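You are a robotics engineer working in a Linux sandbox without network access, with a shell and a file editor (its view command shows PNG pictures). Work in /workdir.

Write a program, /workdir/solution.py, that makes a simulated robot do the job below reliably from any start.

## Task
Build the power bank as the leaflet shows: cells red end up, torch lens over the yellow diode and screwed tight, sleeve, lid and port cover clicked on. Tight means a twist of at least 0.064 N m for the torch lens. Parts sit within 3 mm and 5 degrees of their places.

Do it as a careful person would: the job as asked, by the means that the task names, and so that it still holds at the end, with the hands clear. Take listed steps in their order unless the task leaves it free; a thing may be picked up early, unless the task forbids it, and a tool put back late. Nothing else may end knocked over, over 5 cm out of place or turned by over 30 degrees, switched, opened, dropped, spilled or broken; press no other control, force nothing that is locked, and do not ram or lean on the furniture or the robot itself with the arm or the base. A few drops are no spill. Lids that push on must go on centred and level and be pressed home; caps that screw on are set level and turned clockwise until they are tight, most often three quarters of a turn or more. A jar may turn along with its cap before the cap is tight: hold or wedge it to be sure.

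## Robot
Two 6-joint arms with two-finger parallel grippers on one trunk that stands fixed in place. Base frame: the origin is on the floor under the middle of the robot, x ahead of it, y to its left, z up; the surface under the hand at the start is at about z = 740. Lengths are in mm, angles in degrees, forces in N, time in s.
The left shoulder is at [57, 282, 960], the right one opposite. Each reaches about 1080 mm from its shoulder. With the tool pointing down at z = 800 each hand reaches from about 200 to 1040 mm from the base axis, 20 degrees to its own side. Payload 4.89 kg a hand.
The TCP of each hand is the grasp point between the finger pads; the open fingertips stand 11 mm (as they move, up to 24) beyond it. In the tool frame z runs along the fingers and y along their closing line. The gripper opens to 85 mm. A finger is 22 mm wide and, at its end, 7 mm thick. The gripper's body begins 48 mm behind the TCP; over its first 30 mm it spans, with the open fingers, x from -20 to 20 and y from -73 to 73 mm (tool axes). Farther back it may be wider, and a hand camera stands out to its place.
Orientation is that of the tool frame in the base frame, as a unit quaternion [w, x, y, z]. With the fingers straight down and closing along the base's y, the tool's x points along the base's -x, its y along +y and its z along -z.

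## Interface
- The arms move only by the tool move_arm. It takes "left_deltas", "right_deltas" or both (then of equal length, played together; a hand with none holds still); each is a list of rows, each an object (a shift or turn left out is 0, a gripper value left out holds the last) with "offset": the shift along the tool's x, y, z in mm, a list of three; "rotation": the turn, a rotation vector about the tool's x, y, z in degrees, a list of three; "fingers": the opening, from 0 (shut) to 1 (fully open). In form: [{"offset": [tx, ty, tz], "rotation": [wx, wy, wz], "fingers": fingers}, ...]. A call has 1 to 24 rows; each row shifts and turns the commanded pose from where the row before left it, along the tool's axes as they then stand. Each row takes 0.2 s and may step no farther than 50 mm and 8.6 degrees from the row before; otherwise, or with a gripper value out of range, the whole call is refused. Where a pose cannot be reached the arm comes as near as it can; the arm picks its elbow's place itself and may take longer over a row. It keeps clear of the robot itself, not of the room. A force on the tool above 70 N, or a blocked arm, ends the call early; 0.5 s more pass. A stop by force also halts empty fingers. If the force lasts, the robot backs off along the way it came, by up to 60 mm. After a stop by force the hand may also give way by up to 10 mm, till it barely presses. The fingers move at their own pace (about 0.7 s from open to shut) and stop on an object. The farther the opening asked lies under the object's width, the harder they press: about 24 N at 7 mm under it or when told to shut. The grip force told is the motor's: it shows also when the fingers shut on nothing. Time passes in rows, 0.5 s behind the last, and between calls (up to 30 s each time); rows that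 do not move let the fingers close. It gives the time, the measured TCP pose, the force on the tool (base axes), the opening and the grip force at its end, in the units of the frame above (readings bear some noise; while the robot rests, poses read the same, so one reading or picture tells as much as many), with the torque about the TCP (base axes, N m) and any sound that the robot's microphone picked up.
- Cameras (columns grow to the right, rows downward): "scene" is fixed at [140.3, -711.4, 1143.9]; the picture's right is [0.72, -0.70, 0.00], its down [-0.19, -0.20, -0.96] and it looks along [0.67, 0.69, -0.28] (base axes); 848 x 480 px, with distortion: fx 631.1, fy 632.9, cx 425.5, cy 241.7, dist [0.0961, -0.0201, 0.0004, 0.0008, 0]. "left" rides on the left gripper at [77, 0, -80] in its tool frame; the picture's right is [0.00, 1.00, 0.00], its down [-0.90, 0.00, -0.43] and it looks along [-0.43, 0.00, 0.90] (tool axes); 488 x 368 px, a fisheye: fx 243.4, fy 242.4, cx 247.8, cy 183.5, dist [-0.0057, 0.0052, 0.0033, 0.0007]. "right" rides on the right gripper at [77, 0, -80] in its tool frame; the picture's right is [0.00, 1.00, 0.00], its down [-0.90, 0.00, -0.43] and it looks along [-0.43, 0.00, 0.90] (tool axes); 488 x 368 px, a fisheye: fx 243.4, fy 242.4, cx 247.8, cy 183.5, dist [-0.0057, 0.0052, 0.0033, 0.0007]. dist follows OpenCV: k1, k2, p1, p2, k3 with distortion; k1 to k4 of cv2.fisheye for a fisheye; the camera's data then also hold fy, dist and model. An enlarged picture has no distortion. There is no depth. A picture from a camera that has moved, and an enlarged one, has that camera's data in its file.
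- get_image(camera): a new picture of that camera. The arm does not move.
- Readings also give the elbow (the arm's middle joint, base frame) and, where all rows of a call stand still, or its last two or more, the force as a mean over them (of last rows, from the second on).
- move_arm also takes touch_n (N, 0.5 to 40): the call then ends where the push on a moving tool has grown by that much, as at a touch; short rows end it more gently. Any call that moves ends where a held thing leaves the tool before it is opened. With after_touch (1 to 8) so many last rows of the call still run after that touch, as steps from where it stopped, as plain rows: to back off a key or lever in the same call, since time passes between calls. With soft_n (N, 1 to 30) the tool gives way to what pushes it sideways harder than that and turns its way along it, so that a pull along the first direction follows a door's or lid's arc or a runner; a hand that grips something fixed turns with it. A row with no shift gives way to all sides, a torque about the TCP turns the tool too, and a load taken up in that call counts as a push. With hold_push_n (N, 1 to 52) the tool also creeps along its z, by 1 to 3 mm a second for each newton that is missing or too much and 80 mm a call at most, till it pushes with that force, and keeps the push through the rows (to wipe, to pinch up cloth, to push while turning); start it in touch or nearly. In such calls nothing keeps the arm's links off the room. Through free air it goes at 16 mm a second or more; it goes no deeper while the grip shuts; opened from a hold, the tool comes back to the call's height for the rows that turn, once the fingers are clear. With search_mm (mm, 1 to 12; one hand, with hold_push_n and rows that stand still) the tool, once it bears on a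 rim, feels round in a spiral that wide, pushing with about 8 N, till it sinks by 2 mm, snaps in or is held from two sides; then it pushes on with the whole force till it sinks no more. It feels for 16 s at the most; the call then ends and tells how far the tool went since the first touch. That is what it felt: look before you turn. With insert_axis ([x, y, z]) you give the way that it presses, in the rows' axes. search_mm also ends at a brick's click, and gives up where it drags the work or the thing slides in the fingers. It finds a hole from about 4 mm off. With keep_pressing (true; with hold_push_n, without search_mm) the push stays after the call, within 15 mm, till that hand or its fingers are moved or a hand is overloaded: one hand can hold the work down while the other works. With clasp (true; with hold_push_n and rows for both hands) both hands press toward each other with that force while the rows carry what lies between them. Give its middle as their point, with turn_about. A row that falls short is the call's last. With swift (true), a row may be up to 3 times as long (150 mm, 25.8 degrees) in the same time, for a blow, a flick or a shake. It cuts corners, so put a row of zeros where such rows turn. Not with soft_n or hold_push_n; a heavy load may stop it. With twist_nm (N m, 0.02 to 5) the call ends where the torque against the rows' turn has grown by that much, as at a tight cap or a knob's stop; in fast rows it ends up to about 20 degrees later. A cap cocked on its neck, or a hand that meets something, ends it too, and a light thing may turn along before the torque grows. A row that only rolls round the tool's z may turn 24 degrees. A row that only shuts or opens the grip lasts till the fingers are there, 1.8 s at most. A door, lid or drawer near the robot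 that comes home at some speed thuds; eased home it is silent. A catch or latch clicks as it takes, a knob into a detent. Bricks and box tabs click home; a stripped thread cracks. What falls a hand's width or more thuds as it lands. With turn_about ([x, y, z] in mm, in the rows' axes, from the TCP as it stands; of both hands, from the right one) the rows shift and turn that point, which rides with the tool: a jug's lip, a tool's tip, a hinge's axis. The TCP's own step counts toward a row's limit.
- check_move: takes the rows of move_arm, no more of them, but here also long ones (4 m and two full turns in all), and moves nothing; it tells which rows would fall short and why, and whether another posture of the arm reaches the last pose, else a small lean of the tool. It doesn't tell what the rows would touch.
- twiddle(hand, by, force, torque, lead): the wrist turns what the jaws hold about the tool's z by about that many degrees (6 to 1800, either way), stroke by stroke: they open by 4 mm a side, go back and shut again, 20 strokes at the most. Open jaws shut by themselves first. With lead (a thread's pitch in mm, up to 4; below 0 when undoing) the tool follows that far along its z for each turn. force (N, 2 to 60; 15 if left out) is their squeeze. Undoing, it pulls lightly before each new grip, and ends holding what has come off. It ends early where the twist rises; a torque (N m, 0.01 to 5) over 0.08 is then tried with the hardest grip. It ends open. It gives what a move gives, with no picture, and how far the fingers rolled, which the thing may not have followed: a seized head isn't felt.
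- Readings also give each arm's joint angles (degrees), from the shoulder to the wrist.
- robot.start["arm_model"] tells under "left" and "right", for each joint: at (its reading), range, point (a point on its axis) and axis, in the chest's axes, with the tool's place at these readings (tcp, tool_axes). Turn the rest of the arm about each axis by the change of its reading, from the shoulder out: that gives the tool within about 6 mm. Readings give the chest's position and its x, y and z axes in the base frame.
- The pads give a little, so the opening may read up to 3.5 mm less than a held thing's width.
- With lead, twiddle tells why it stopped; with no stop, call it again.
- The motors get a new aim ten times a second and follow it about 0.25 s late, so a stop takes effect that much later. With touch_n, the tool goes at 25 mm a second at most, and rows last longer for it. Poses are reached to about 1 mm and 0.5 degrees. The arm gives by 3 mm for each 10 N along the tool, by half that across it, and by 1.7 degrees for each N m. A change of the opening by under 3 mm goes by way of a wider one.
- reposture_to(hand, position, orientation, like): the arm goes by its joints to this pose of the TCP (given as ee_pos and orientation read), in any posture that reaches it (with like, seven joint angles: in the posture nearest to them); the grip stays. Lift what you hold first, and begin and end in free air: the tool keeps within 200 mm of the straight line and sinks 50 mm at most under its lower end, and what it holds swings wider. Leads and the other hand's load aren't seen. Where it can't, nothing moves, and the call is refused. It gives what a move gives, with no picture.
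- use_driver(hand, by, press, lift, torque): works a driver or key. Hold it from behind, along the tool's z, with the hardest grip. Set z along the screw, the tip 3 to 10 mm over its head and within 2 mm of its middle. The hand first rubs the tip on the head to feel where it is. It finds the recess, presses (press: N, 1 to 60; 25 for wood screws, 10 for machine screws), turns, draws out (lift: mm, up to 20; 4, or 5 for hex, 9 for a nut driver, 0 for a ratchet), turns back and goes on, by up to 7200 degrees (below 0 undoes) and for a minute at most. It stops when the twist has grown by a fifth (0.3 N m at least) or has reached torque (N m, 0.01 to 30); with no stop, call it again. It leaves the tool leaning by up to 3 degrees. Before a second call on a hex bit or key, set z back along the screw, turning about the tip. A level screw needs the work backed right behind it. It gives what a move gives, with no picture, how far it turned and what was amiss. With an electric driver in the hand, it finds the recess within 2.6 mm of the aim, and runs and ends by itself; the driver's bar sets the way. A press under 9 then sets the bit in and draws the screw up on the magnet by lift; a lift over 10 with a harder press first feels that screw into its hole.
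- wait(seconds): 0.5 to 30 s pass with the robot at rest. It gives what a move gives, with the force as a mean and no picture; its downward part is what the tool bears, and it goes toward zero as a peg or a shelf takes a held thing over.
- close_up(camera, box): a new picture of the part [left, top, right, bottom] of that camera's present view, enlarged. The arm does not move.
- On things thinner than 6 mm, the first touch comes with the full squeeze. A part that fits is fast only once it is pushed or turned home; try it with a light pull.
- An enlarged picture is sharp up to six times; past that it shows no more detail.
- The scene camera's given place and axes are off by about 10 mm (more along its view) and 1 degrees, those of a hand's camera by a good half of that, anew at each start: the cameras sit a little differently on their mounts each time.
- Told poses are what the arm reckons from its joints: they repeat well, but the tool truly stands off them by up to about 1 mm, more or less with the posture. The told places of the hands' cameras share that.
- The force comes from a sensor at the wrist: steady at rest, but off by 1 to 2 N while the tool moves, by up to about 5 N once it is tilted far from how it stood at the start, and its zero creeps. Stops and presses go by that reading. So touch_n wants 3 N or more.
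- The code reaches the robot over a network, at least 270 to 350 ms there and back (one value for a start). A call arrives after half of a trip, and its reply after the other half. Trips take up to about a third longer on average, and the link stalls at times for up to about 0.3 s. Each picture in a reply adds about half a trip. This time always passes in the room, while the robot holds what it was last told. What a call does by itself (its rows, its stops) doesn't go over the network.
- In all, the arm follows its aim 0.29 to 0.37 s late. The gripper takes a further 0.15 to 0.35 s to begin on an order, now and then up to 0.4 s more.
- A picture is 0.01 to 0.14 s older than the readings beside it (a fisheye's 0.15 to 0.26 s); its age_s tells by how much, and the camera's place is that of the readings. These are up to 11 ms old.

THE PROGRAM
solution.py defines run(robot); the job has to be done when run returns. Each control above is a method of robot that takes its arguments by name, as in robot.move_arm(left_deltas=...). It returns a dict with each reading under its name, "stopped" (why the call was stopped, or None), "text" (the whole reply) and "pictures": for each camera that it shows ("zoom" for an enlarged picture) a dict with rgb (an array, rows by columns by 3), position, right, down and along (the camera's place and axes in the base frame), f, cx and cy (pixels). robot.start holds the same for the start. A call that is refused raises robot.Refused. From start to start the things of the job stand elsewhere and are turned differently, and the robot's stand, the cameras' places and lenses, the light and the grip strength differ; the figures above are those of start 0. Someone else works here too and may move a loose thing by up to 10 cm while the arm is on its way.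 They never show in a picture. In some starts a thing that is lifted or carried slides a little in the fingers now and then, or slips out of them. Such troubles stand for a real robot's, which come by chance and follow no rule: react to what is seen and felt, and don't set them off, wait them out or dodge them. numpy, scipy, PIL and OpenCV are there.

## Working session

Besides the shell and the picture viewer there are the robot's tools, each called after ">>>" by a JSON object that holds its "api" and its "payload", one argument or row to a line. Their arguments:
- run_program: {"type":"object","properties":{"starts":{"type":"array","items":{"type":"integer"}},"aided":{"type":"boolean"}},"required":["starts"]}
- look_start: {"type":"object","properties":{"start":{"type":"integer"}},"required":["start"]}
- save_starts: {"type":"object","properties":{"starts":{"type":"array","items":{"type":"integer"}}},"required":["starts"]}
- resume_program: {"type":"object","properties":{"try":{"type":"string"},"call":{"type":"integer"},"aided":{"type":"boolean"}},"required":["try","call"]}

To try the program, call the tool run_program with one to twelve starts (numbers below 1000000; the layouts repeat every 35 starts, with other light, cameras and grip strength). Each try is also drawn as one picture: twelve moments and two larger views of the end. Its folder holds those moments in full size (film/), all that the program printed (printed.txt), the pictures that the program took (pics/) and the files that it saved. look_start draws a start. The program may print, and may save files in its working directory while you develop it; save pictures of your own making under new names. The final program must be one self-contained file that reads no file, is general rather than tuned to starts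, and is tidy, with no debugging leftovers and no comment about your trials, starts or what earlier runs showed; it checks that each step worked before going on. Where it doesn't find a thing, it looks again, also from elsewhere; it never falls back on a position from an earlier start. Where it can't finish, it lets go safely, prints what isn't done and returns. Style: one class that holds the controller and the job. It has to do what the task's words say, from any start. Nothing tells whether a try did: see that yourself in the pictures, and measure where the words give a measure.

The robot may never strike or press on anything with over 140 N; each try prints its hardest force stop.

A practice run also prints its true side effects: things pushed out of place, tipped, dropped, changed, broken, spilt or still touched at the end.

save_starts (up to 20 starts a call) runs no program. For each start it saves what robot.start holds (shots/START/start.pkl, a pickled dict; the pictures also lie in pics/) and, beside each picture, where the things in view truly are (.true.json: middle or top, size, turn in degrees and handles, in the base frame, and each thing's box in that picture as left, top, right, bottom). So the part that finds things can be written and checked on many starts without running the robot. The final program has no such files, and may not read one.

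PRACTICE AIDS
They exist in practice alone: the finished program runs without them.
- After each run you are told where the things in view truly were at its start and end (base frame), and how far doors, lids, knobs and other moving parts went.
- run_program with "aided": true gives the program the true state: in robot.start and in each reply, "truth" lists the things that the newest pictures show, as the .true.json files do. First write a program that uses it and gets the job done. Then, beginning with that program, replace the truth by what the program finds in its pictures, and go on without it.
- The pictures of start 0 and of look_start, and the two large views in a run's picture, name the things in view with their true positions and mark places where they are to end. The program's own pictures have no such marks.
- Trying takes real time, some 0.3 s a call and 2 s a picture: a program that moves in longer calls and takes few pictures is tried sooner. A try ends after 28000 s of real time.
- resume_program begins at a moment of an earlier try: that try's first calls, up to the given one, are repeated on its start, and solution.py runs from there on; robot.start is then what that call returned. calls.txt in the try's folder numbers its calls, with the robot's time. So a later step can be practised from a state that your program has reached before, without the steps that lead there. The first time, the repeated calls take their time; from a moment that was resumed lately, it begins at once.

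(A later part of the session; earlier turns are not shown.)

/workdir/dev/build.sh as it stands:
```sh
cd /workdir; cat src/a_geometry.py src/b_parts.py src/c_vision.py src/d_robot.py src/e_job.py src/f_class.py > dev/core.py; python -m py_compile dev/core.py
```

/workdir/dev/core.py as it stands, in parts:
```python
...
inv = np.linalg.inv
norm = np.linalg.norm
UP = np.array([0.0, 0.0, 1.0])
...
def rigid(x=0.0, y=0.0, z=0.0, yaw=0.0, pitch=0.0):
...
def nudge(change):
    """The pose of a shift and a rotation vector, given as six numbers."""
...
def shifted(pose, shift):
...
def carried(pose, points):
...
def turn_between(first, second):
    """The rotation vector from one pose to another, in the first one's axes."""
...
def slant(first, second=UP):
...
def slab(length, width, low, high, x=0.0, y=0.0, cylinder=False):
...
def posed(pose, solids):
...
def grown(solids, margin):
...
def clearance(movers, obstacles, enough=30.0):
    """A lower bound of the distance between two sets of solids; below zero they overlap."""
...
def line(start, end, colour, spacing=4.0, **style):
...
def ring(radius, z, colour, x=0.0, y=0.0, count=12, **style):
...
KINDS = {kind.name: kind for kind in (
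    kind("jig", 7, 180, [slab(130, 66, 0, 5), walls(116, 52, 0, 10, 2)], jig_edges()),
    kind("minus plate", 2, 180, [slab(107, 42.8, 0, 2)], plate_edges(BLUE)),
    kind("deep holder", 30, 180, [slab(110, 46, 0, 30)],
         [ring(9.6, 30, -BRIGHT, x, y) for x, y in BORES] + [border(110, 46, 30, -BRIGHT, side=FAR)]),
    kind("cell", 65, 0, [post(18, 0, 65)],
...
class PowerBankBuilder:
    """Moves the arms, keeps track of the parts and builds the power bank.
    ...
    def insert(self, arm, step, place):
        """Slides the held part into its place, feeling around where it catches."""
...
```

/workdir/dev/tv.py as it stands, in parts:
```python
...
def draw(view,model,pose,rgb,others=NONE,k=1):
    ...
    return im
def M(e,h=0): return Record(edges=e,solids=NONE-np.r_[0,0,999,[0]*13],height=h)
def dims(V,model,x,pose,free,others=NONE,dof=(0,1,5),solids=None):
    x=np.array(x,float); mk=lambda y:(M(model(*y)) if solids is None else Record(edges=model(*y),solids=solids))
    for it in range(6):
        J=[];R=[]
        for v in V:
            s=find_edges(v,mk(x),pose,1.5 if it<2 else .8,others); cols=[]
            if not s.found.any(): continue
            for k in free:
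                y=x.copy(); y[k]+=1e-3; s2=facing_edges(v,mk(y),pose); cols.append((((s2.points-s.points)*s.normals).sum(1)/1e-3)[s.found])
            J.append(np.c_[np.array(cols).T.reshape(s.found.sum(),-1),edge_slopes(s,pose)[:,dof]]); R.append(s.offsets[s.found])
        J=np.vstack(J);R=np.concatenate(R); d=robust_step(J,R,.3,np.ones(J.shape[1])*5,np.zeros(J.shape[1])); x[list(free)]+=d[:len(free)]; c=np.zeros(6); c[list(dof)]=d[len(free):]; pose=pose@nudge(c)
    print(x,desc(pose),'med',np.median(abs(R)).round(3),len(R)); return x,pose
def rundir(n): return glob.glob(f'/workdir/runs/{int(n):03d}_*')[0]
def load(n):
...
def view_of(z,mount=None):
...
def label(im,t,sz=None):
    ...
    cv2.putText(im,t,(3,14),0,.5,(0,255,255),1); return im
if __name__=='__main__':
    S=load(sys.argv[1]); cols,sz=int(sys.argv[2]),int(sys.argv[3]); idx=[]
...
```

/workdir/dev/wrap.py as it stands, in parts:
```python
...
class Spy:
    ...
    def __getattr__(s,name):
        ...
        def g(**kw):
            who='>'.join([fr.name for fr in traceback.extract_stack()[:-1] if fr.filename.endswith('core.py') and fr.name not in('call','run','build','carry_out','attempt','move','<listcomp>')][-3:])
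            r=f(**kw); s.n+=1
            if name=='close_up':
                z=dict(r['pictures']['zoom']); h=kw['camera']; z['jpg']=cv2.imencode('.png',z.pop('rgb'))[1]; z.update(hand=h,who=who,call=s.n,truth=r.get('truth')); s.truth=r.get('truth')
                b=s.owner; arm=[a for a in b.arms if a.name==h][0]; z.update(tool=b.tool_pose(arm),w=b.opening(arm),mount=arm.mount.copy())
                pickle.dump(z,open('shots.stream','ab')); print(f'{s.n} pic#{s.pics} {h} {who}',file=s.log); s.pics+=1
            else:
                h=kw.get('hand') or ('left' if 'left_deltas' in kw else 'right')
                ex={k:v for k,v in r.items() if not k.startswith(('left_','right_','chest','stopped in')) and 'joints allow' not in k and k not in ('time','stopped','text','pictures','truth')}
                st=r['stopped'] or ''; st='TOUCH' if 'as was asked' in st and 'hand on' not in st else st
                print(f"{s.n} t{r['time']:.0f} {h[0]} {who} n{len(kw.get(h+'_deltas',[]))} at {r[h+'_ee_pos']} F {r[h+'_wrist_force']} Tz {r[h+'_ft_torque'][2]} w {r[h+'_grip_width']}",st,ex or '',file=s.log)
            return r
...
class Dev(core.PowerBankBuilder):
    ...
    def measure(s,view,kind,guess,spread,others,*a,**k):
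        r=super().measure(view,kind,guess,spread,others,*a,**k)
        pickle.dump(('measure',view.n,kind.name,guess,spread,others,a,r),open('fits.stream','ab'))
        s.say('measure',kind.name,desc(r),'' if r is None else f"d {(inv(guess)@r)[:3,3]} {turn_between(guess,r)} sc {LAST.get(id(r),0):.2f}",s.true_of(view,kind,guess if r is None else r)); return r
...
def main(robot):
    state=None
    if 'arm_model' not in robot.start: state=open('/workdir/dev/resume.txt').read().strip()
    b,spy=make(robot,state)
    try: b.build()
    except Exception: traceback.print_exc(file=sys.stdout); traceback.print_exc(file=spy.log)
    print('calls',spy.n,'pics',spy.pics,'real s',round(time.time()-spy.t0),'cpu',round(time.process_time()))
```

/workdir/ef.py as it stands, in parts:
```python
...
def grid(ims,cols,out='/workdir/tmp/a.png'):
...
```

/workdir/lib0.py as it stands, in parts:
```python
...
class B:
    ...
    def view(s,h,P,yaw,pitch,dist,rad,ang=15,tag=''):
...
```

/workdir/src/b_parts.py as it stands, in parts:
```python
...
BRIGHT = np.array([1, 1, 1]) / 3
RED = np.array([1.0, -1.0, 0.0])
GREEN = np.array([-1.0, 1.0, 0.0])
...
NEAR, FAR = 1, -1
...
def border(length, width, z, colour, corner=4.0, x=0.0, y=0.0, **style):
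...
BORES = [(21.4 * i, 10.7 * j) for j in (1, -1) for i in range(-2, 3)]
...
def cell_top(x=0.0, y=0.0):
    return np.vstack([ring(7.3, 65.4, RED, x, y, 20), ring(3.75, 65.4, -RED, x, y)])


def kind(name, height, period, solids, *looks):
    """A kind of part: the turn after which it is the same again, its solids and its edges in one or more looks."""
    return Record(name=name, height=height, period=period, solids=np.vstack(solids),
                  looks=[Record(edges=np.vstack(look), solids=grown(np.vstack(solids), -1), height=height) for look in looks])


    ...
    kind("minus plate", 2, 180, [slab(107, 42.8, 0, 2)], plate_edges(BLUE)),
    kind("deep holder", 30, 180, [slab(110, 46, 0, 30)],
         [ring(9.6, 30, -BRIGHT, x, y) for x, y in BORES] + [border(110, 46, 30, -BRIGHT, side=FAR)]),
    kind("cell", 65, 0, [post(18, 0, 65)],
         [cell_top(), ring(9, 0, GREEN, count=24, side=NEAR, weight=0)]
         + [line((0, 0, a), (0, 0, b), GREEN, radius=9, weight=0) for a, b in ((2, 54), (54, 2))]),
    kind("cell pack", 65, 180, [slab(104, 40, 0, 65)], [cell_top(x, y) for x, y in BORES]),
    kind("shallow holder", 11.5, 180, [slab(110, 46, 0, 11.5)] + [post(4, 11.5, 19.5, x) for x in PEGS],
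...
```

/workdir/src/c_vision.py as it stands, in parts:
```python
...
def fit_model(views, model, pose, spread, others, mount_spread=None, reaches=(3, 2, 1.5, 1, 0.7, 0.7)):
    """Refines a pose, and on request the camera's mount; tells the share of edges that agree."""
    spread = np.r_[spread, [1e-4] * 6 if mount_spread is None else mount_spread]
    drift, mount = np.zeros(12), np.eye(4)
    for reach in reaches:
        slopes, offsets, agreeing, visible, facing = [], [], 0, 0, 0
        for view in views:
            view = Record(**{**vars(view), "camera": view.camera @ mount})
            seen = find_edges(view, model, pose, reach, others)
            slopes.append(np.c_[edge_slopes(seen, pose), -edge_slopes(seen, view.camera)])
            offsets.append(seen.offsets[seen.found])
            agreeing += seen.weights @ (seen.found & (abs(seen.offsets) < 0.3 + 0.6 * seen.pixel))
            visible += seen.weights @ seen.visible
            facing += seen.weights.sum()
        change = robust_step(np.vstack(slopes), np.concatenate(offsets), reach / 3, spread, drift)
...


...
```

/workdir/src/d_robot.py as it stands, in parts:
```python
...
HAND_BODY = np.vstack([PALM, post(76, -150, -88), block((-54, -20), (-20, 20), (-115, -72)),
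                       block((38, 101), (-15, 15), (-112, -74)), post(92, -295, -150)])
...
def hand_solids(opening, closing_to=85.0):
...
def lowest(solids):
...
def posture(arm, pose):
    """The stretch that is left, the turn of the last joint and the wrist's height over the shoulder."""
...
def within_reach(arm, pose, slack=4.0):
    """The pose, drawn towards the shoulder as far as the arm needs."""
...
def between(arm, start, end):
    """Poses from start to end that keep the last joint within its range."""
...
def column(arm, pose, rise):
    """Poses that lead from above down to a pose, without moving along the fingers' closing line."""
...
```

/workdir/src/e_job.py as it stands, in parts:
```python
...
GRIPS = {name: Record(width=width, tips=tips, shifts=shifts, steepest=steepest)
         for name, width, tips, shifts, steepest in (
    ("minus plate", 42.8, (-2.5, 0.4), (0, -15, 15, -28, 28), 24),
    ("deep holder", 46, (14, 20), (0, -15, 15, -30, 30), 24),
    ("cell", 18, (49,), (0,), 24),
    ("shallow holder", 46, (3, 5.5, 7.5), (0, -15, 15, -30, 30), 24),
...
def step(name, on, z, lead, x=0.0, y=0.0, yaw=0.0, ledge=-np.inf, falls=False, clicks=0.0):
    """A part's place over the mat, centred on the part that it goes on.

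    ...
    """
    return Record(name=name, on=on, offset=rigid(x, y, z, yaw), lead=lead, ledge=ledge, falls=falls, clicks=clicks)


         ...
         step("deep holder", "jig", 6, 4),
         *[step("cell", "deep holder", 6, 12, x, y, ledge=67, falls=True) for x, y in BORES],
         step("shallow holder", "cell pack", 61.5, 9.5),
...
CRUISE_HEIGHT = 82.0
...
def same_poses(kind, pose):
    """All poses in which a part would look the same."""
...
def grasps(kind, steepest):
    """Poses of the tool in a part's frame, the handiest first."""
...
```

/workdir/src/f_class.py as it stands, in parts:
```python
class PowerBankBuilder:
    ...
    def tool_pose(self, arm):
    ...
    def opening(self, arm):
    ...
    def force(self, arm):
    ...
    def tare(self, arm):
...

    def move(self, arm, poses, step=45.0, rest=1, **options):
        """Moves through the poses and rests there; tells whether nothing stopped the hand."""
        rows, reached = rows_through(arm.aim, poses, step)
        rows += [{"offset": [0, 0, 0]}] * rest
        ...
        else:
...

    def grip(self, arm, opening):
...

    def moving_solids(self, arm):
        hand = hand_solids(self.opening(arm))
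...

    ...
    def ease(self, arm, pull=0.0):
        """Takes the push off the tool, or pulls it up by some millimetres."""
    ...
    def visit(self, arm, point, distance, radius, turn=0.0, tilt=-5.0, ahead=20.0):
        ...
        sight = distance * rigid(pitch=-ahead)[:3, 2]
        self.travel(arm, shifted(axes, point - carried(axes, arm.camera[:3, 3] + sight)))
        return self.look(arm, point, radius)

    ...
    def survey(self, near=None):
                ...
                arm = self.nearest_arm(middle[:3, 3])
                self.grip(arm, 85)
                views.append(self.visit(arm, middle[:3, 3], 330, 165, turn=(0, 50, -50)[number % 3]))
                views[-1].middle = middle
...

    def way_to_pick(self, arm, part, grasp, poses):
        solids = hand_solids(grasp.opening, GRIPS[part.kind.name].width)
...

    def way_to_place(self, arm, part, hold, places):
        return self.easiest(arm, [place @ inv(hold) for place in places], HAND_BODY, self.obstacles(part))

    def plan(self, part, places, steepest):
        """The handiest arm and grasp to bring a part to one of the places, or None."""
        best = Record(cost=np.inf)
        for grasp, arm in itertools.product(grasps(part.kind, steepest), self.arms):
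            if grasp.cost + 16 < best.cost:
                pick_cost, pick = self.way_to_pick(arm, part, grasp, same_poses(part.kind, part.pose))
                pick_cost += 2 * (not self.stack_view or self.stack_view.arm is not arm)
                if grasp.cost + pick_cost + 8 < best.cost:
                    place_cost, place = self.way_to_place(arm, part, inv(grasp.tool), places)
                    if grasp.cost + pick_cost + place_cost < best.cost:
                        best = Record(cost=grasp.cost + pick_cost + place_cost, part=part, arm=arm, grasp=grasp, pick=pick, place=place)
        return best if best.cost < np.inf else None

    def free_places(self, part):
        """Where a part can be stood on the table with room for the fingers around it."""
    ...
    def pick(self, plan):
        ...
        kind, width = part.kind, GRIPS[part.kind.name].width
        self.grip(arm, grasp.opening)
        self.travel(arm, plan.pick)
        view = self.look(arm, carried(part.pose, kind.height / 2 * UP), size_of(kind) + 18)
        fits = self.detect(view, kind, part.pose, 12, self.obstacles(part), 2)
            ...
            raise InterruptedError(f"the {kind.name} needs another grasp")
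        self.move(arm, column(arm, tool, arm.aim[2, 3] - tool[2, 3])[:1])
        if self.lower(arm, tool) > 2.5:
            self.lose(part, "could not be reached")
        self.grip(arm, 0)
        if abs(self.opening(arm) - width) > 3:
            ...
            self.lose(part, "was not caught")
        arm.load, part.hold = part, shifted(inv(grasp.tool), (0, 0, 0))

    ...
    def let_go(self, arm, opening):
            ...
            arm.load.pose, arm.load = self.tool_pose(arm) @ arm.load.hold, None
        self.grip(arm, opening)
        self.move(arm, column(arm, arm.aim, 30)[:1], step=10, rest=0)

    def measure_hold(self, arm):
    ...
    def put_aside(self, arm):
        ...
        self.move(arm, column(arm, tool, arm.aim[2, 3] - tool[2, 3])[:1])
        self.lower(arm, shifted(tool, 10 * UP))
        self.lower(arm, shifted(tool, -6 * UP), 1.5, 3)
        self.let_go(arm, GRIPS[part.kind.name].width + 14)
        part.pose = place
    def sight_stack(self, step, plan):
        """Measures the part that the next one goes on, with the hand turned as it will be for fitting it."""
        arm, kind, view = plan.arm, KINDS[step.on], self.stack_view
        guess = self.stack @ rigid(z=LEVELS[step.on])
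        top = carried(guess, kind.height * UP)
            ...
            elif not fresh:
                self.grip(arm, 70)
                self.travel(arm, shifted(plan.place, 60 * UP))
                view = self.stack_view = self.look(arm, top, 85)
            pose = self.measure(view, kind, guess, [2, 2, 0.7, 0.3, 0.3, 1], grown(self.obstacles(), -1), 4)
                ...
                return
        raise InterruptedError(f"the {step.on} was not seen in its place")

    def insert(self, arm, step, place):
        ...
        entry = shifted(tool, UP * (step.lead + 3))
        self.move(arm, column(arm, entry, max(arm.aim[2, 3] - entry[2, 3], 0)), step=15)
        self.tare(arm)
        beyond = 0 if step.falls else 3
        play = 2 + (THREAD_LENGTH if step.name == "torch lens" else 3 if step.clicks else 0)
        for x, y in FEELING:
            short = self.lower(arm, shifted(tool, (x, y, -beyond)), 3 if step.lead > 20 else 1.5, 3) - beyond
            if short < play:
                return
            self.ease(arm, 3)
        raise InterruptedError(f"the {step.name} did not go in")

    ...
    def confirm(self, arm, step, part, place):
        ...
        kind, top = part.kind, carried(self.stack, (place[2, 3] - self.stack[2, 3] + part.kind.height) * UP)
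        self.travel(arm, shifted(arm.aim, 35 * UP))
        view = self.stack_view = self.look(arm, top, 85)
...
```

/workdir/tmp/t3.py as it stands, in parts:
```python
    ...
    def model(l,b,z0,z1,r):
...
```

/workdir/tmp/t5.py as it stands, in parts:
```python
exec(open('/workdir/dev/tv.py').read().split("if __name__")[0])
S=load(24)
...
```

```bash
cd /workdir; cat >> dev/tv.py <<'EOF'
def fits(n):
    F=[]
    with open(rundir(n)+'/fits.stream','rb') as f:
        while True:
            try: F.append(pickle.load(f))
            except EOFError: return F
EOF
python - <<'EOF'
s=open('/workdir/dev/tv.py').read()
i=s.index("if __name__"); j=s.index("def fits(")
s=s[:i]+s[j:]+s[i:j]
open('/workdir/dev/tv.py','w').write(s)
EOF
cat > dev/fv.py <<'EOF'
"""python dev/fv.py RUN cols size filter... : draws fits (filter: kind substring or pic numbers)"""
from tv import *
S=load(sys.argv[1]); cols,sz=int(sys.argv[2]),int(sys.argv[3]); ims=[]
B=PowerBankBuilder.__new__(PowerBankBuilder)
for op,n,name,guess,sp,others,a,r in fits(sys.argv[1]):
    if op=='detect' and sp>100 and 'all' not in sys.argv: continue
    names=[x for x in sys.argv[4:] if not x[0].isdigit() and x!='all']; nums=[x for x in sys.argv[4:] if x[0].isdigit()]
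    if names and not any(x in name for x in names): continue
    if nums and not any(int(x.split('-')[0])<=n<=int(x.split('-')[-1]) for x in nums): continue
    pose=(r[0] if r else None) if op=='detect' else r
    v=view_of(S[n]); m=KINDS[name].looks[0]
    f=fit_model([v],m,guess if pose is None else pose,[1,1,.5,.2,.2,.5] if pose is None else [.01]*6,others)
    ims.append(label(draw(v,m,f.pose,S[n]['rgb'],others),f"{n} {name} {'NONE' if pose is None else ''} {f.score:.2f} v{f.visible:.2f}",sz))
grid(ims,cols)
EOF
python dev/fv.py 25 4 480 27-33 42-43 49-51 65-68
```

```text
(no output)
```

View /workdir/tmp/a.png

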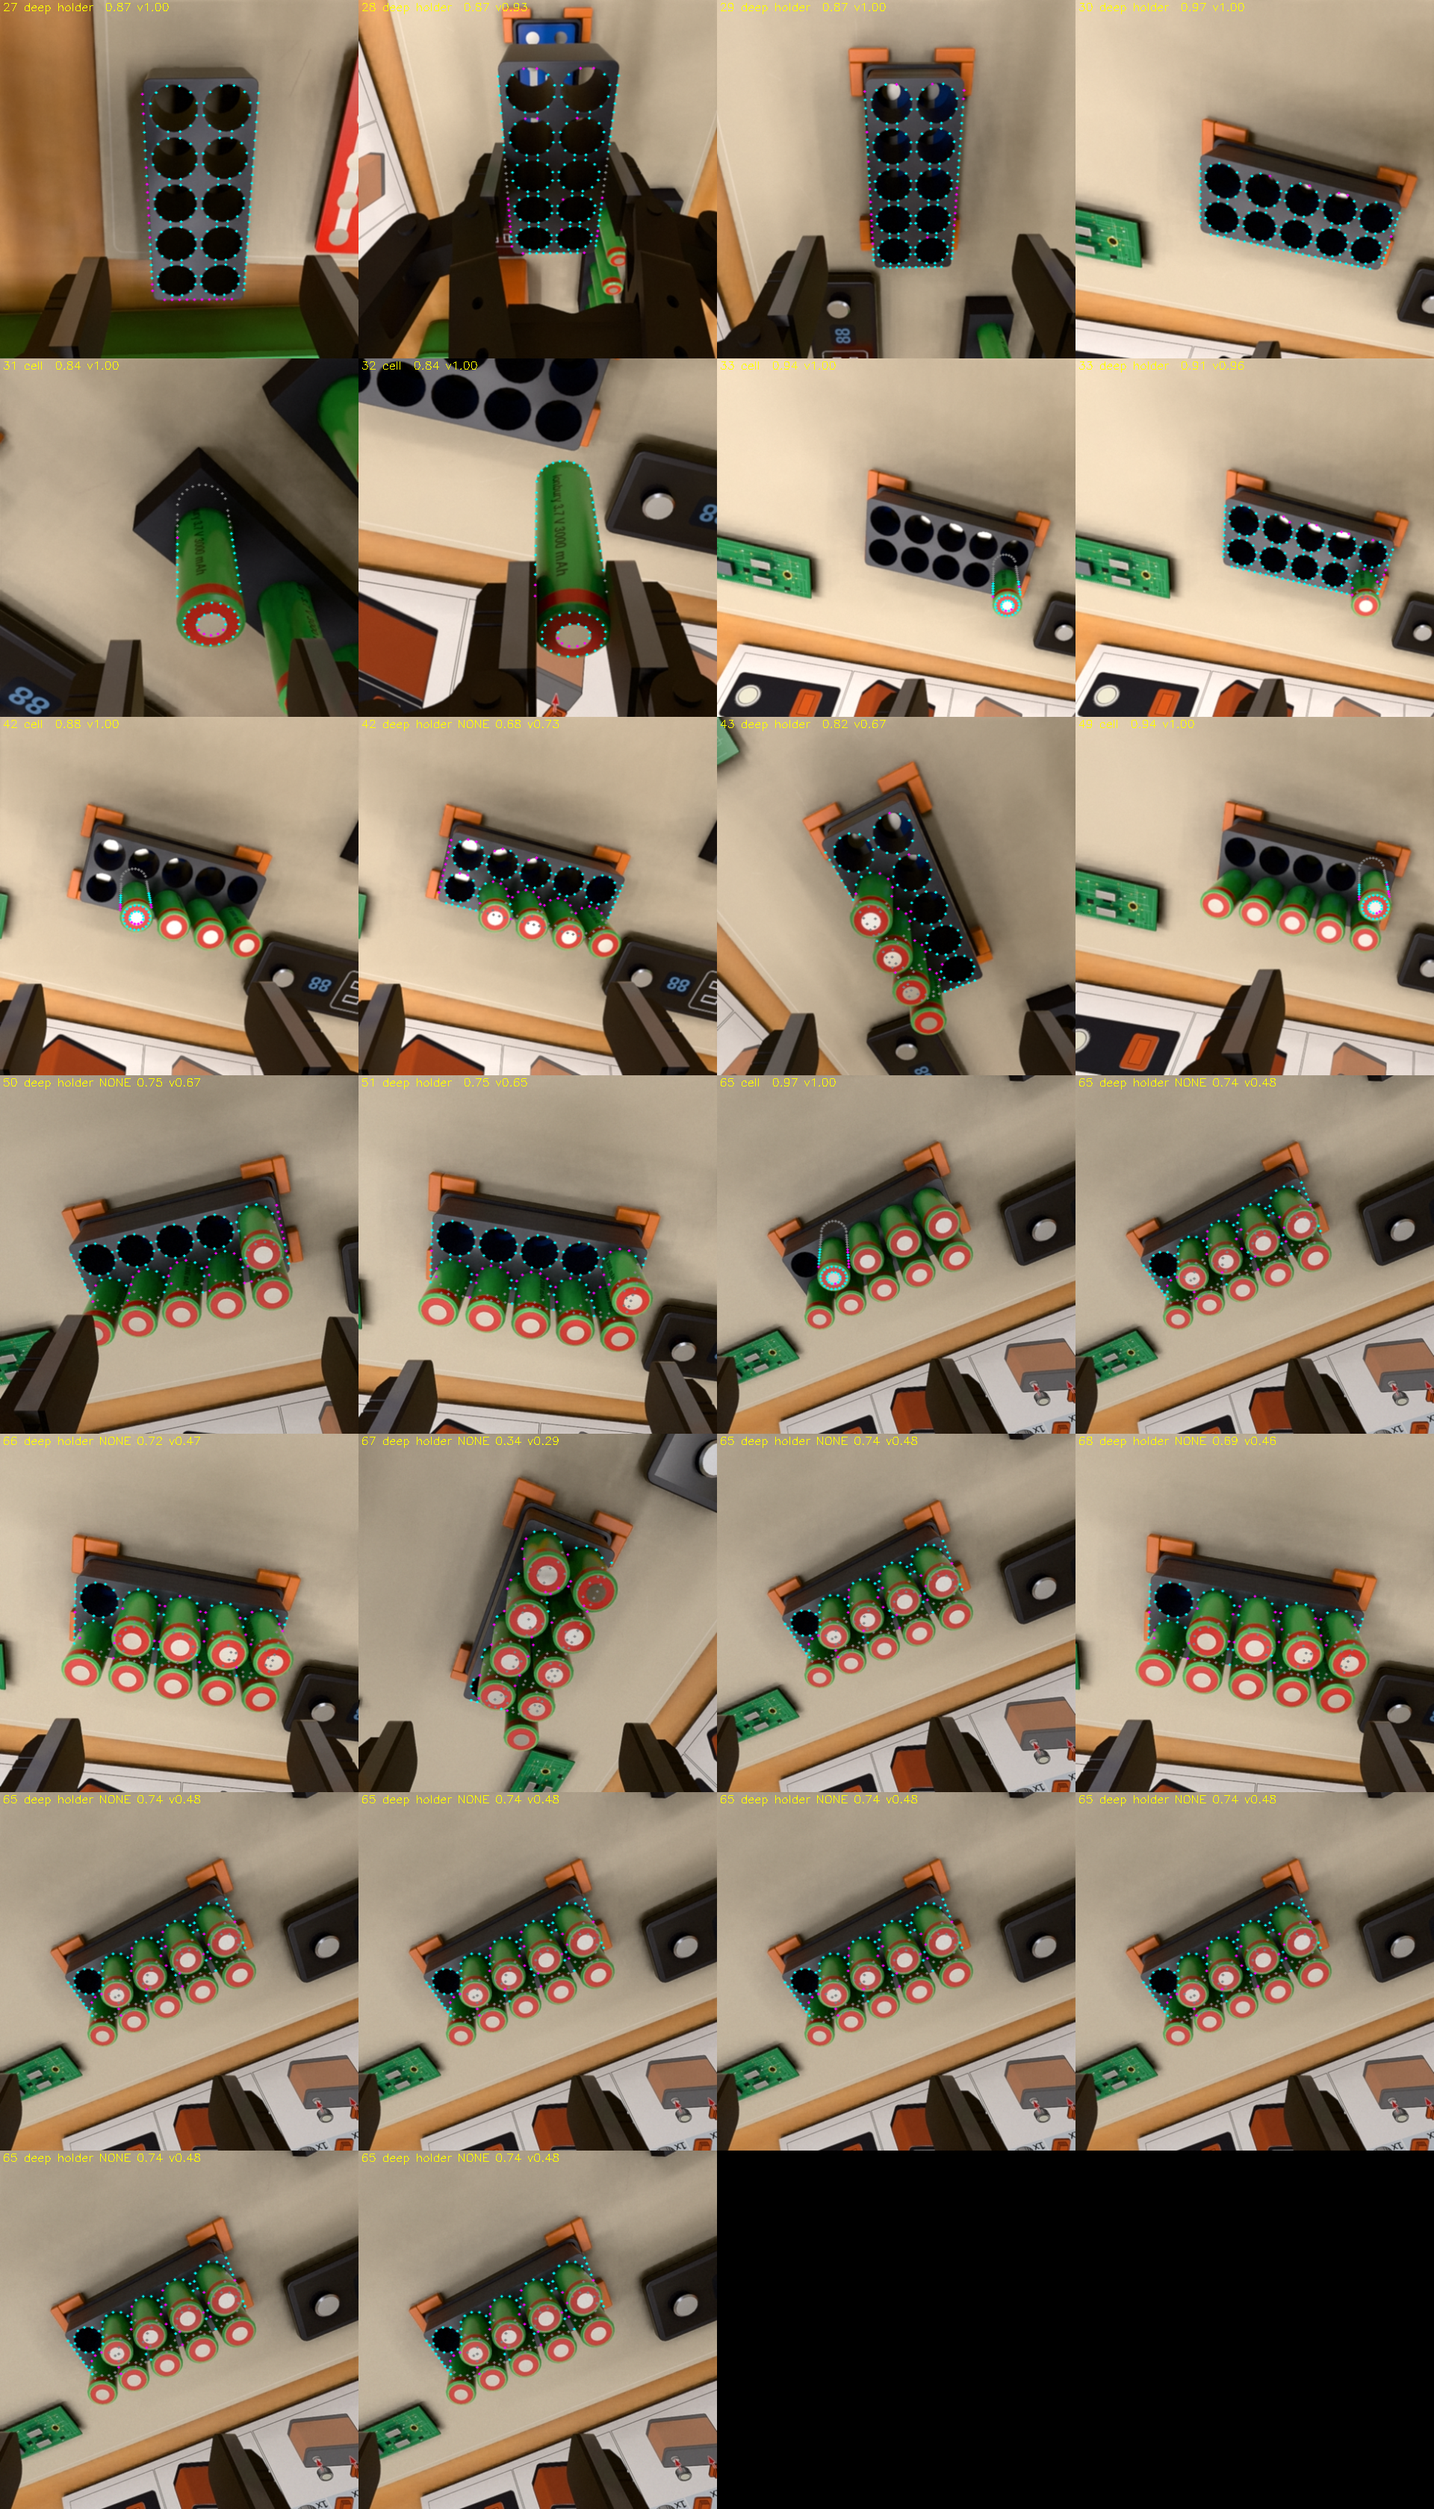

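```bash
cd /workdir; cat > tmp/t8.py <<'EOF'
import sys; sys.path.insert(0,"/workdir/dev"); from tv import *
S=load(25); F=fits(25)
def cell(r1,z1,r2,z2,rs,rb,zb): return np.vstack([ring(r1,z1,RED,count=20),ring(r2,z2,-RED),ring(rb,zb,GREEN,count=24,side=NEAR)]+[line((0,0,a),(0,0,b),GREEN,radius=rs) for a,b in((2,54),(54,2))])
X=[]
for op,n,name,guess,sp,others,a,r in F:
    if name=='cell' and 'measure_hold' in S[n]['who']:
        v=view_of(S[n]); x,p=dims([v],cell,[7.3,65.4,3.75,66,9,9,0],guess,(0,2,3,4,6),dof=(0,1)); X.append(x)
print(np.median(X,0))
X=[]
for op,n,name,guess,sp,others,a,r in F:
    if name=='cell' and 'pick' in S[n]['who']:
        v=view_of(S[n]); t=min([t for t in S[n]['truth'] if 'battery' in t['name']],key=lambda t:norm(t['centre'][:2]-guess[:2,3]))
        x,p=dims([v],cell,[7.3,65.4,3.75,66,9,9,0],rigid(*t['centre'][:2],748),(0,1,2,3,4),others=others,dof=(0,1)); X.append(x)
print(np.median(X,0))
EOF
python tmp/t8.py
```

```text
[ 7.51 65.4   4.11 65.96  9.16  9.    1.58] [875.13  -1.88 830.21] yaw 15.3 tilt 0.2 med 0.085 67
[ 7.49 65.4   4.12 66.02  9.23  9.    0.81] [869.96 -25.52 833.9 ] yaw 15.2 tilt 0.2 med 0.146 63
[ 7.52 65.4   4.11 65.99  9.04  9.    2.07] [874.11 -45.9  833.83] yaw 15.2 tilt 0.3 med 0.074 66
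[ 7.29 65.4   4.   65.93  8.58  9.    4.53] [874.12 -67.15 834.2 ] yaw 15.4 tilt 0.4 med 0.044 67
[ 7.41 65.4   4.04 65.97  8.9   9.    2.24] [874.38 -88.66 834.52] yaw 15.0 tilt 0.2 med 0.203 63
[ 7.54 65.4   4.15 66.    9.24  9.    1.55] [854.16  -2.72 833.7 ] yaw 15.3 tilt 0.1 med 0.033 54
[ 7.45 65.4   4.09 65.98  8.88  9.    1.38] [843.83 -22.51 834.5 ] yaw -14.8 tilt 0.1 med 0.044 65
[ 7.41 65.4   4.04 65.98  9.12  9.    2.36] [852.02 -46.46 833.81] yaw -14.4 tilt 0.2 med 0.079 58
[ 7.46 65.4   4.07 65.95  9.23  9.    1.42] [853.78 -67.8  833.71] yaw -28.8 tilt 0.1 med 0.047 54
[ 7.46 65.4   4.09 65.98  9.12  9.    1.58]
[ 7.5  65.57  4.09 66.07  9.26  9.    0.  ] [805.12  87.23 748.  ] yaw 0.0 tilt 0.0 med 0.03 50
[ 7.54 65.62  4.12 66.09  9.39  9.    0.  ] [745.24  87.34 748.  ] yaw 0.0 tilt 0.0 med 0.019 50
[ 7.47 65.52  4.09 66.02  9.31  9.    0.  ] [805.02 129.16 748.  ] yaw 0.0 tilt 0.0 med 0.021 50
[ 7.49 65.58  4.11 66.06  9.33  9.    0.  ] [745.23 129.23 748.  ] yaw 0.0 tilt 0.0 med 0.027 50
[ 7.49 65.52  4.07 66.03  9.3   9.    0.  ] [804.8  171.37 748.  ] yaw 0.0 tilt 0.0 med 0.018 50
[ 7.51 65.54  4.12 65.99  9.39  9.    0.  ] [744.88 171.32 748.  ] yaw 0.0 tilt 0.0 med 0.025 50
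[ 7.49 65.53  4.09 66.01  9.33  9.    0.  ] [804.57 212.28 748.  ] yaw 0.0 tilt 0.0 med 0.025 49
[ 7.5  65.51  4.07 65.95  9.25  9.    0.  ] [744.51 212.44 748.  ] yaw 0.0 tilt 0.0 med 0.03 49
[ 7.45 65.2   4.07 65.65  9.25  9.    0.  ] [804.35 254.4  748.  ] yaw 0.0 tilt 0.0 med 0.021 50
[ 7.49 65.53  4.09 66.02  9.31  9.    0.  ]
```

```bash
cd /workdir; python - <<'EOF'
def sub(f,*pairs):
    s=open(f).read()
    for a,b in zip(pairs[::2],pairs[1::2]):
        assert a in s,(f,a)
        s=s.replace(a,b)
    open(f,'w').write(s)
open('dev/ed.py','w').write('''def sub(f,*pairs):
    f='/workdir/src/'+f; s=open(f).read()
    for a,b in zip(pairs[::2],pairs[1::2]):
        assert a in s,(f,a)
        s=s.replace(a,b)
    open(f,'w').write(s)
def redef(f,name,text):
    import re
    f='/workdir/src/'+f; s=open(f).read()
    m=re.search(r'^( *)def '+name+r'\\(',s,re.M); ind=m.group(1)
    e=re.compile(r'^\\n*'+r' {0,%d}[^ \\n)\\]]'%len(ind),re.M).search(s,s.index('\\n',m.start())+1)
    end=e.start() if e else len(s)
    open(f,'w').write(s[:m.start()]+text.strip('\\n')+'\\n'+s[end:] if text.strip() else s[:m.start()]+s[end:].lstrip('\\n'))
''')
import sys; sys.path.insert(0,'dev')
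from ed import *
sub('b_parts.py',"ring(7.3, 65.4, RED, x, y, 20), ring(3.75, 65.4, -RED, x, y)","ring(7.5, 65.5, RED, x, y, 20), ring(4.1, 66, -RED, x, y)",
"ring(9, 0, GREEN, count=24, side=NEAR, weight=0)","ring(9, 1.6, GREEN, count=24, side=NEAR, weight=0)","radius=9, weight=0","radius=9.2, weight=0",
'''def kind(name, height, period, solids, *looks):
    """A kind of part: the turn after which it is the same again, its solids and its edges in one or more looks."""
    return Record(name=name, height=height, period=period, solids=np.vstack(solids),
                  looks=[Record(edges=np.vstack(look), solids=grown(np.vstack(solids), -1), height=height) for look in looks])
''','''def kind(name, height, period, solids, *looks, play=0.3):
    """A kind of part: the turn after which it is the same again, its solids and its edges in one or more looks."""
    solids = np.vstack(solids)
    return Record(name=name, height=height, period=period, solids=solids,
                  looks=[Record(edges=np.vstack(look), solids=grown(solids, -1), height=height, play=play) for look in looks])


def deep_holder(cells):
    """The deep holder with so many cells in it; only the empty bores look dark."""
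    bores = [ring(9.6, 30, -BRIGHT, x, y, 12 + cells) for x, y in BORES[cells:]]
    return kind("deep holder", 30, 180, [slab(110, 46, 0, 30)],
                bores + [border(110, 46, 30, -BRIGHT, side=FAR, weight=0 if cells else 0.5)])
''','''    kind("deep holder", 30, 180, [slab(110, 46, 0, 30)],
         [ring(9.6, 30, -BRIGHT, x, y) for x, y in BORES] + [border(110, 46, 30, -BRIGHT, side=FAR)]),
''','''    deep_holder(0),
''',"[cell_top(x, y) for x, y in BORES]),","[cell_top(x, y) for x, y in BORES], play=1.0),")
sub('c_vision.py',"< 0.3 + 0.6 * seen.pixel","< model.play + 0.6 * seen.pixel")
sub('e_job.py','''    return Record(name=name, on=on,''','''    return Record(name=name, on=KINDS[on] if isinstance(on, str) else on,''',
'''*[step("cell", "deep holder", 6, 12, x, y, ledge=67, falls=True) for x, y in BORES],''','''*[step("cell", deep_holder(count), 6, 12, x, y, ledge=67, falls=True) for count, (x, y) in enumerate(BORES)],''')
redef('d_robot.py','rows_through','''
def rows_through(start, route, step):
    """The rows of move_arm for a route of poses and finger openings, and the pose after each row."""
    rows, reached = [], []
    for end in route:
        if np.isscalar(end):
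            rows.append({"fingers": min(end / 85, 1.0)})
            reached.append(start)
            continue
        shift, turn = end[:3, 3] - start[:3, 3], turn_between(start, end)
        count = 1 + int(max(norm(shift) / (step + 0.01), norm(turn) / 8.4))
        for k in range(count):
            before, after = (shifted(start, shift * t) @ nudge(np.r_[0, 0, 0, turn * t])
                             for t in (k / count, (k + 1) / count))
            rows.append({"offset": (shift @ before[:3, :3] / count).tolist(), "rotation": (turn / count).tolist()})
            reached.append(after)
        start = end
    return rows, reached
''')
F='f_class.py'
redef(F,'tare','')
sub(F,'''    def move(self, arm, poses, step=45.0, rest=1, **options):
        """Moves through the poses and rests there; tells whether nothing stopped the hand."""
        rows, reached = rows_through(arm.aim, poses, step)''','''    def move(self, arm, route, step=45.0, rest=1, **options):
        """Follows a route and rests at its end; tells whether nothing stopped the hand."""
        rows, reached = rows_through(arm.aim, route, step)''')
redef(F,'moving_solids','''
    def moving_solids(self, arm, opening=None):
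        openings = [self.opening(arm), opening or self.opening(arm)]
        hand = hand_solids(max(openings), min(openings))
        return np.vstack([hand, posed(arm.load.hold, arm.load.kind.solids)]) if arm.load else hand
''')
redef(F,'aloft','''
    def aloft(self, arm, pose, moving):
        """The pose, raised until the moving solids are at cruising height and clear of everything."""
        obstacles = self.obstacles()
        pose = shifted(pose, UP * max(0, self.bench[2, 3] + CRUISE_HEIGHT - lowest(posed(pose, moving))))
        for _ in range(80):
            if clearance(posed(within_reach(arm, pose), moving), obstacles) > 12:
                break
            pose = shifted(pose, 4 * UP)
        return within_reach(arm, pose)
''')
redef(F,'rise','')
redef(F,'travel','''
    def travel(self, arm, pose, opening=None):
        """Rises, sets the fingers and goes over everything to a pose, or to the nearest free one above it."""
        for other in self.arms:
            if other is not arm and pose is not arm.home and norm(other.aim[:3, 3] - other.home[:3, 3]) > 30:
                self.travel(other, other.home)
        moving = self.moving_solids(arm, opening)
        way_up = column(arm, arm.aim, self.aloft(arm, arm.aim, moving)[2, 3] - arm.aim[2, 3])[-2::-1]
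        fingers = [opening] if opening and abs(opening - self.opening(arm)) > 2 else []
        crossing = [self.aloft(arm, passed, moving) for passed in between(arm, way_up[-1], self.aloft(arm, pose, moving))]
        order = np.arange(len(crossing))
        heights = np.array([passed[2, 3] for passed in crossing])
        rises = (heights - 15 * np.maximum(abs(order[:, None] - order) - 1, 0)).max(1) - heights
        ramps = [within_reach(arm, shifted(passed, rise * UP)) for passed, rise in zip(crossing, rises)]
        if not self.move(arm, way_up + fingers + ramps + crossing[-1:]):
            raise InterruptedError(f"the {arm.name} arm was stopped on its way")
''')
redef(F,'lower','''
    def lower(self, arm, pose, step=5.0, touch=5.0, near=2.0):
        """Feels its way down to a pose; tells whether it came that near before it bore on something."""
        for _ in range(8):
            if self.move(arm, column(arm, pose, max(arm.aim[2, 3] - pose[2, 3], 0)), step, rest=0, touch_n=touch):
                return True
            touched = self.tool_pose(arm)[2, 3]
            if touched < pose[2, 3] + near:
                return True
            self.move(arm, [shifted(arm.aim, -2.5 * UP)], rest=2)
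            if touched - self.tool_pose(arm)[2, 3] < 1.2:
                break
        self.ease(arm, 2)
        return False
''')
sub(F,'''        self.travel(arm, shifted(axes, point - carried(axes, arm.camera[:3, 3] + sight)))''','''        self.travel(arm, shifted(axes, point - carried(axes, arm.camera[:3, 3] + sight)), 85)''',
'''                self.grip(arm, 85)
''','',
'''        self.grip(arm, grasp.opening)
        self.travel(arm, plan.pick)
''','''        self.travel(arm, plan.pick, grasp.opening)
''','''        self.move(arm, column(arm, tool, arm.aim[2, 3] - tool[2, 3])[:1])
        if self.lower(arm, tool) > 2.5:
''','''        if not self.lower(arm, tool):
''',"shifted(inv(grasp.tool), (0, 0, 0))","inv(grasp.tool)",
'''        self.move(arm, column(arm, tool, arm.aim[2, 3] - tool[2, 3])[:1])
        self.lower(arm, shifted(tool, 10 * UP))
        self.lower(arm, shifted(tool, -6 * UP), 1.5, 3)
''','''        self.lower(arm, shifted(tool, 10 * UP))
        self.lower(arm, shifted(tool, -4 * UP), 1.5, 3, near=30)
''','''        self.grip(arm, opening)
        self.move(arm, column(arm, arm.aim, 30)[:1], step=10, rest=0)
''','''        self.move(arm, [opening, *column(arm, arm.aim, 30)[:1]], step=10, rest=0)
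''',"arm, kind, view = plan.arm, KINDS[step.on], self.stack_view","arm, kind, view = plan.arm, step.on, self.stack_view","LEVELS[step.on]","LEVELS[kind.name]",
'''                self.grip(arm, 70)
                self.travel(arm, shifted(plan.place, 60 * UP))
''','''                self.travel(arm, shifted(plan.place, 60 * UP), 85)
''','''        raise InterruptedError(f"the {step.on} was not''','''        self.stack_view = None
        raise InterruptedError(f"the {kind.name} was not''',
'''0)), step=15)
        self.tare(arm)
''','''0)), step=15, rest=3)
        arm.tare = arm.tare + self.force(arm)
''','''            short = self.lower(arm, shifted(tool, (x, y, -beyond)), 3 if step.lead > 20 else 1.5, 3) - beyond
            if short < play:
                return
            self.ease(arm, 3)
''','''            if self.lower(arm, shifted(tool, (x, y, -beyond)), 3 if step.lead > 20 else 2, 3, beyond + play):
                return
''','''        self.travel(arm, shifted(arm.aim, 35 * UP))''','''        self.travel(arm, shifted(arm.aim, 35 * UP), 85)''','''        self.grip(arm, 70)
''','')
redef(F,'easiest','''
    def easiest(self, arm, tools, solids, obstacles, like=None):
        """The cost and the pose of that tool pose to which the arm comes down most easily."""
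        ranked, best = [], (np.inf, None)
        for tool in tools:
            joints = posture(arm, tool)
            if joints.slack >= 4 and abs(joints.roll) < 160 and joints.height > -60 and slant(-tool[:3, 2]) < 55:
                rolling = abs(joints.roll) + (0 if like is None else abs(joints.roll - posture(arm, like).roll))
                ranked.append((rolling / 60 + max(15 - joints.slack, 0) / 5 + norm(tool[:3, 3] - arm.base) / 100, tool))
        for cost, tool in sorted(ranked, key=lambda entry: entry[0]):
            if cost < best[0]:
                gap = min(clearance(posed(pose, solids), obstacles, 8) for pose in column(arm, tool, 75))
                cost += 3 * max(3 - gap, 0) + (8 - gap) / 3 if gap > 0.2 else np.inf
                best = (cost, tool) if cost < best[0] else best
        return best
''')
redef(F,'way_to_pick','''
    def way_to_pick(self, arm, part, grasp, poses, like=None):
        solids = hand_solids(grasp.opening, GRIPS[part.kind.name].width)
        return self.easiest(arm, [pose @ grasp.tool for pose in poses], solids, self.obstacles(part), like)
''')
redef(F,'way_to_place','''
    def way_to_place(self, arm, part, hold, places):
        return self.easiest(arm, [place @ inv(hold) for place in places], HAND_BODY, self.obstacles(part), arm.aim)
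''')
redef(F,'plan','''
    def plan(self, part, places, steepest):
        """The handiest arm and grasp to bring a part to one of the places, or None."""
        best = Record(cost=np.inf)
        for grasp, arm in itertools.product(grasps(part.kind, steepest), self.arms):
            cost = grasp.cost + 2 * (not self.stack_view or self.stack_view.arm is not arm)
            if cost + 12 < best.cost:
                place_cost, place = self.way_to_place(arm, part, inv(grasp.tool), places)
                if cost + place_cost + 6 < best.cost:
                    pick_cost, pick = self.way_to_pick(arm, part, grasp, same_poses(part.kind, part.pose), place)
                    if cost + place_cost + pick_cost < best.cost:
                        best = Record(cost=cost + place_cost + pick_cost, part=part, arm=arm, grasp=grasp, pick=pick, place=place)
        return best if best.cost < np.inf else None
''')
sub(F,"        arm, kind, view = plan.arm, step.on, self.stack_view","        arm, kind, view = plan.arm, step.on, self.stack_view")
s=open('dev/tv.py').read()
s=s.replace("height=h)","height=h,play=.3)").replace("Record(edges=model(*y),solids=solids)","Record(edges=model(*y),solids=solids,play=.3)")
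open('dev/tv.py','w').write(s)
s=open('dev/wrap.py').read()
s=s.replace('''print(f"{s.n} t{r['time']:.0f} ''','''print(f"{s.n} t{r['time']:.0f}/{time.time()-s.t0:.0f} ''')
s=s.replace("pickle.dump(('measure',view.n,kind.name,guess,spread,others,a,r)","pickle.dump(('measure',view.n,kind.name,guess,spread,others,a,r)")
open('dev/wrap.py','w').write(s)
EOF
sh dev/build.sh; python tmp/t7.py | tail -19; ls runs/025_start0/states; echo /workdir/runs/025_start0/states/264.pkl > dev/resume.txt
```

```text
minus plate 0.0 right cost 23.6 grasp [ 0.    0.   19.68] tilt 0 open 58.8 rolls 83 74
deep holder 0.1 right cost 24.9 grasp [ 0.   0.  35.7] tilt 0 open 62 rolls -81 74
cell 0.0 left cost 24.2 grasp [-3.4   0.   74.69] tilt 8 open 34 rolls -31 4
cell 0.0 right cost 21.5 grasp [ 0.   0.  73.4] tilt 0 open 34 rolls 13 -2
cell 0.0 right cost 20.7 grasp [ 0.   0.  73.4] tilt 0 open 34 rolls 15 -1
cell 0.0 right cost 19.9 grasp [ 0.   0.  73.4] tilt 0 open 34 rolls 3 0
cell 0.1 right cost 24.4 grasp [-3.4   0.   74.69] tilt 8 open 34 rolls 18 -14
cell 0.0 left cost 20.5 grasp [ 0.   0.  73.4] tilt 0 open 34 rolls -36 4
cell 0.0 left cost 21.2 grasp [ 0.   0.  73.4] tilt 0 open 34 rolls -39 6
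cell 0.0 left cost 22.0 grasp [-3.4   0.   74.69] tilt 8 open 34 rolls 3 7
cell 0.0 left cost 23.9 grasp [-3.4   0.   74.69] tilt 8 open 34 rolls -44 -7
cell 0.0 left cost 23.0 grasp [-3.4   0.   74.69] tilt 8 open 34 rolls -10 -6
shallow holder 0.0 right cost 23.3 grasp [ 0.   0.  24.7] tilt 0 open 62 rolls 43 74
plus plate 0.0 right cost 24.1 grasp [ 0.    0.   19.68] tilt 0 open 58.8 rolls 94 74
circuit board 0.1 right cost 25.3 grasp [ 0.   0.  20.7] tilt 0 open 52 rolls 84 74
sleeve 0.1 left cost 29.1 grasp [-2.86  0.   75.92] tilt 8 open 68 rolls -89 -70
lid 0.1 left cost 30.1 grasp [-2.86  0.   28.42] tilt 8 open 68 rolls -80 -70
torch lens 0.0 right cost 21.8 grasp [ 0.    0.   26.93] tilt 0 open 41 rolls -14 -14
port cover 0.0 right cost 23.2 grasp [ 0.   0.  28.5] tilt 0 open 28 rolls 22 -18
118.pkl
134.pkl
150.pkl
166.pkl
184.pkl
200.pkl
222.pkl
226.pkl
230.pkl
248.pkl
264.pkl
268.pkl
272.pkl
276.pkl
280.pkl
284.pkl
288.pkl
292.pkl
33.pkl
59.pkl
79.pkl
99.pkl
```

>>> {"api": "resume_program", "payload": {
  "try": "025_start0",
  "call": 264,
  "aided": true
}}

```text
start 0: the program crashed; ended at 576 s after 0 calls; force stops 0; side effects: none; picture: runs/026_start0/film.png
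truly, at the start (base frame, mm): minus plate middle [760.0, -200.0, 757.0], turned -90.0 degrees; deep cell holder middle [755.0, -356.0, 763.0], turned -87.0 degrees; battery cell middle [745.0, 255.0, 780.0], turned -90.0 degrees; battery cell middle [745.0, 213.0, 780.0], turned -43.0 degrees; battery cell middle [745.0, 171.0, 780.0], turned 4.0 degrees; battery cell middle [745.0, 129.0, 780.0], turned 51.0 degrees; battery cell middle [745.0, 87.0, 780.0], turned 98.0 degrees; battery cell middle [805.0, 255.0, 780.0], turned 145.0 degrees; battery cell middle [805.0, 213.0, 780.0], turned -168.0 degrees; battery cell middle [805.0, 171.0, 780.0], turned -121.0 degrees; battery cell middle [805.0, 129.0, 780.0], turned -74.0 degrees; battery cell middle [805.0, 87.0, 780.0], turned -27.0 degrees; shallow cell holder middle [634.0, -77.0, 750.0], turned 63.0 degrees; plus plate middle [842.0, -340.0, 757.0], turned -90.0 degrees; circuit board middle [925.0, -200.0, 760.0], turned -90.0 degrees; case sleeve middle [915.0, 240.0, 785.0], turned -90.0 degrees
truly, at the end (base frame, mm): minus plate middle [865.0, -46.0, 753.0], turned -90.0 degrees; deep cell holder middle [864.0, -46.0, 769.0], turned 90.0 degrees; battery cell middle [745.0, 255.0, 780.0], turned -90.0 degrees; battery cell middle [853.0, -46.0, 786.0], turned -10.0 degrees; battery cell middle [853.0, -3.0, 786.0], turned -22.0 degrees; battery cell middle [875.0, -67.0, 786.0], turned 31.0 degrees; battery cell middle [875.0, -24.0, 786.0], turned 75.0 degrees; battery cell middle [854.0, -67.0, 786.0], turned 118.0 degrees; battery cell middle [853.0, -24.0, 786.0], turned -138.0 degrees; battery cell middle [875.0, -89.0, 786.0], turned -157.0 degrees; battery cell middle [875.0, -46.0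, 786.0], turned -112.0 degrees; battery cell middle [875.0, -3.0, 786.0], turned -61.0 degrees; shallow cell holder middle [634.0, -77.0, 750.0], turned 63.0 degrees; plus plate middle [842.0, -340.0, 757.0], turned -90.0 degrees; circuit board middle [925.0, -200.0, 760.0], turned -90.0 degrees; case sleeve middle [915.0, 240.0, 785.0], turned -90.0 degrees
Traceback (most recent call last):
  File "solution.py", line 4, in run
    wrap.main(robot)
    ~~~~~~~~~^^^^^^^
  File "/workdir/dev/wrap.py", line 78, in main
    b,spy=make(robot,state)
          ~~~~^^^^^^^^^^^^^
  File "/workdir/dev/wrap.py", line 70, in make
    spy=Spy(robot); b=Dev(spy)
                      ~~~^^^^^
  File "/workdir/dev/core.py", line 570, in __init__
    self.arms = [self.make_arm(name, side) for name, side in (("right", -1), ("left", 1))]
                 ~~~~~~~~~~~~~^^^^^^^^^^^^
  File "/workdir/dev/core.py", line 578, in make_arm
    picture = self.reading["pictures"][name]
              ~~~~~~~~~~~~~~~~~~~~~~~~^^^^^^
KeyError: 'right'
```

```bash
cd /workdir; sed -i "s/if 'arm_model' not in robot.start:/if 'right' not in (robot.start.get('pictures') or {}):/" dev/wrap.py; cat dev/resume.txt; python - <<'EOF'
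import pickle,sys
sys.path.insert(0,'dev')
import wrap
s=pickle.load(open('runs/025_start0/states/264.pkl','rb')); print(s.keys(), s['steps_done'])
EOF
```

```text
/workdir/runs/025_start0/states/264.pkl
dict_keys(['reading', 'arms', 'bench', 'fixtures', 'parts', 'sounds', 'jig', 'stack', 'stack_view', 'last_seen', 'steps_done']) 11
```

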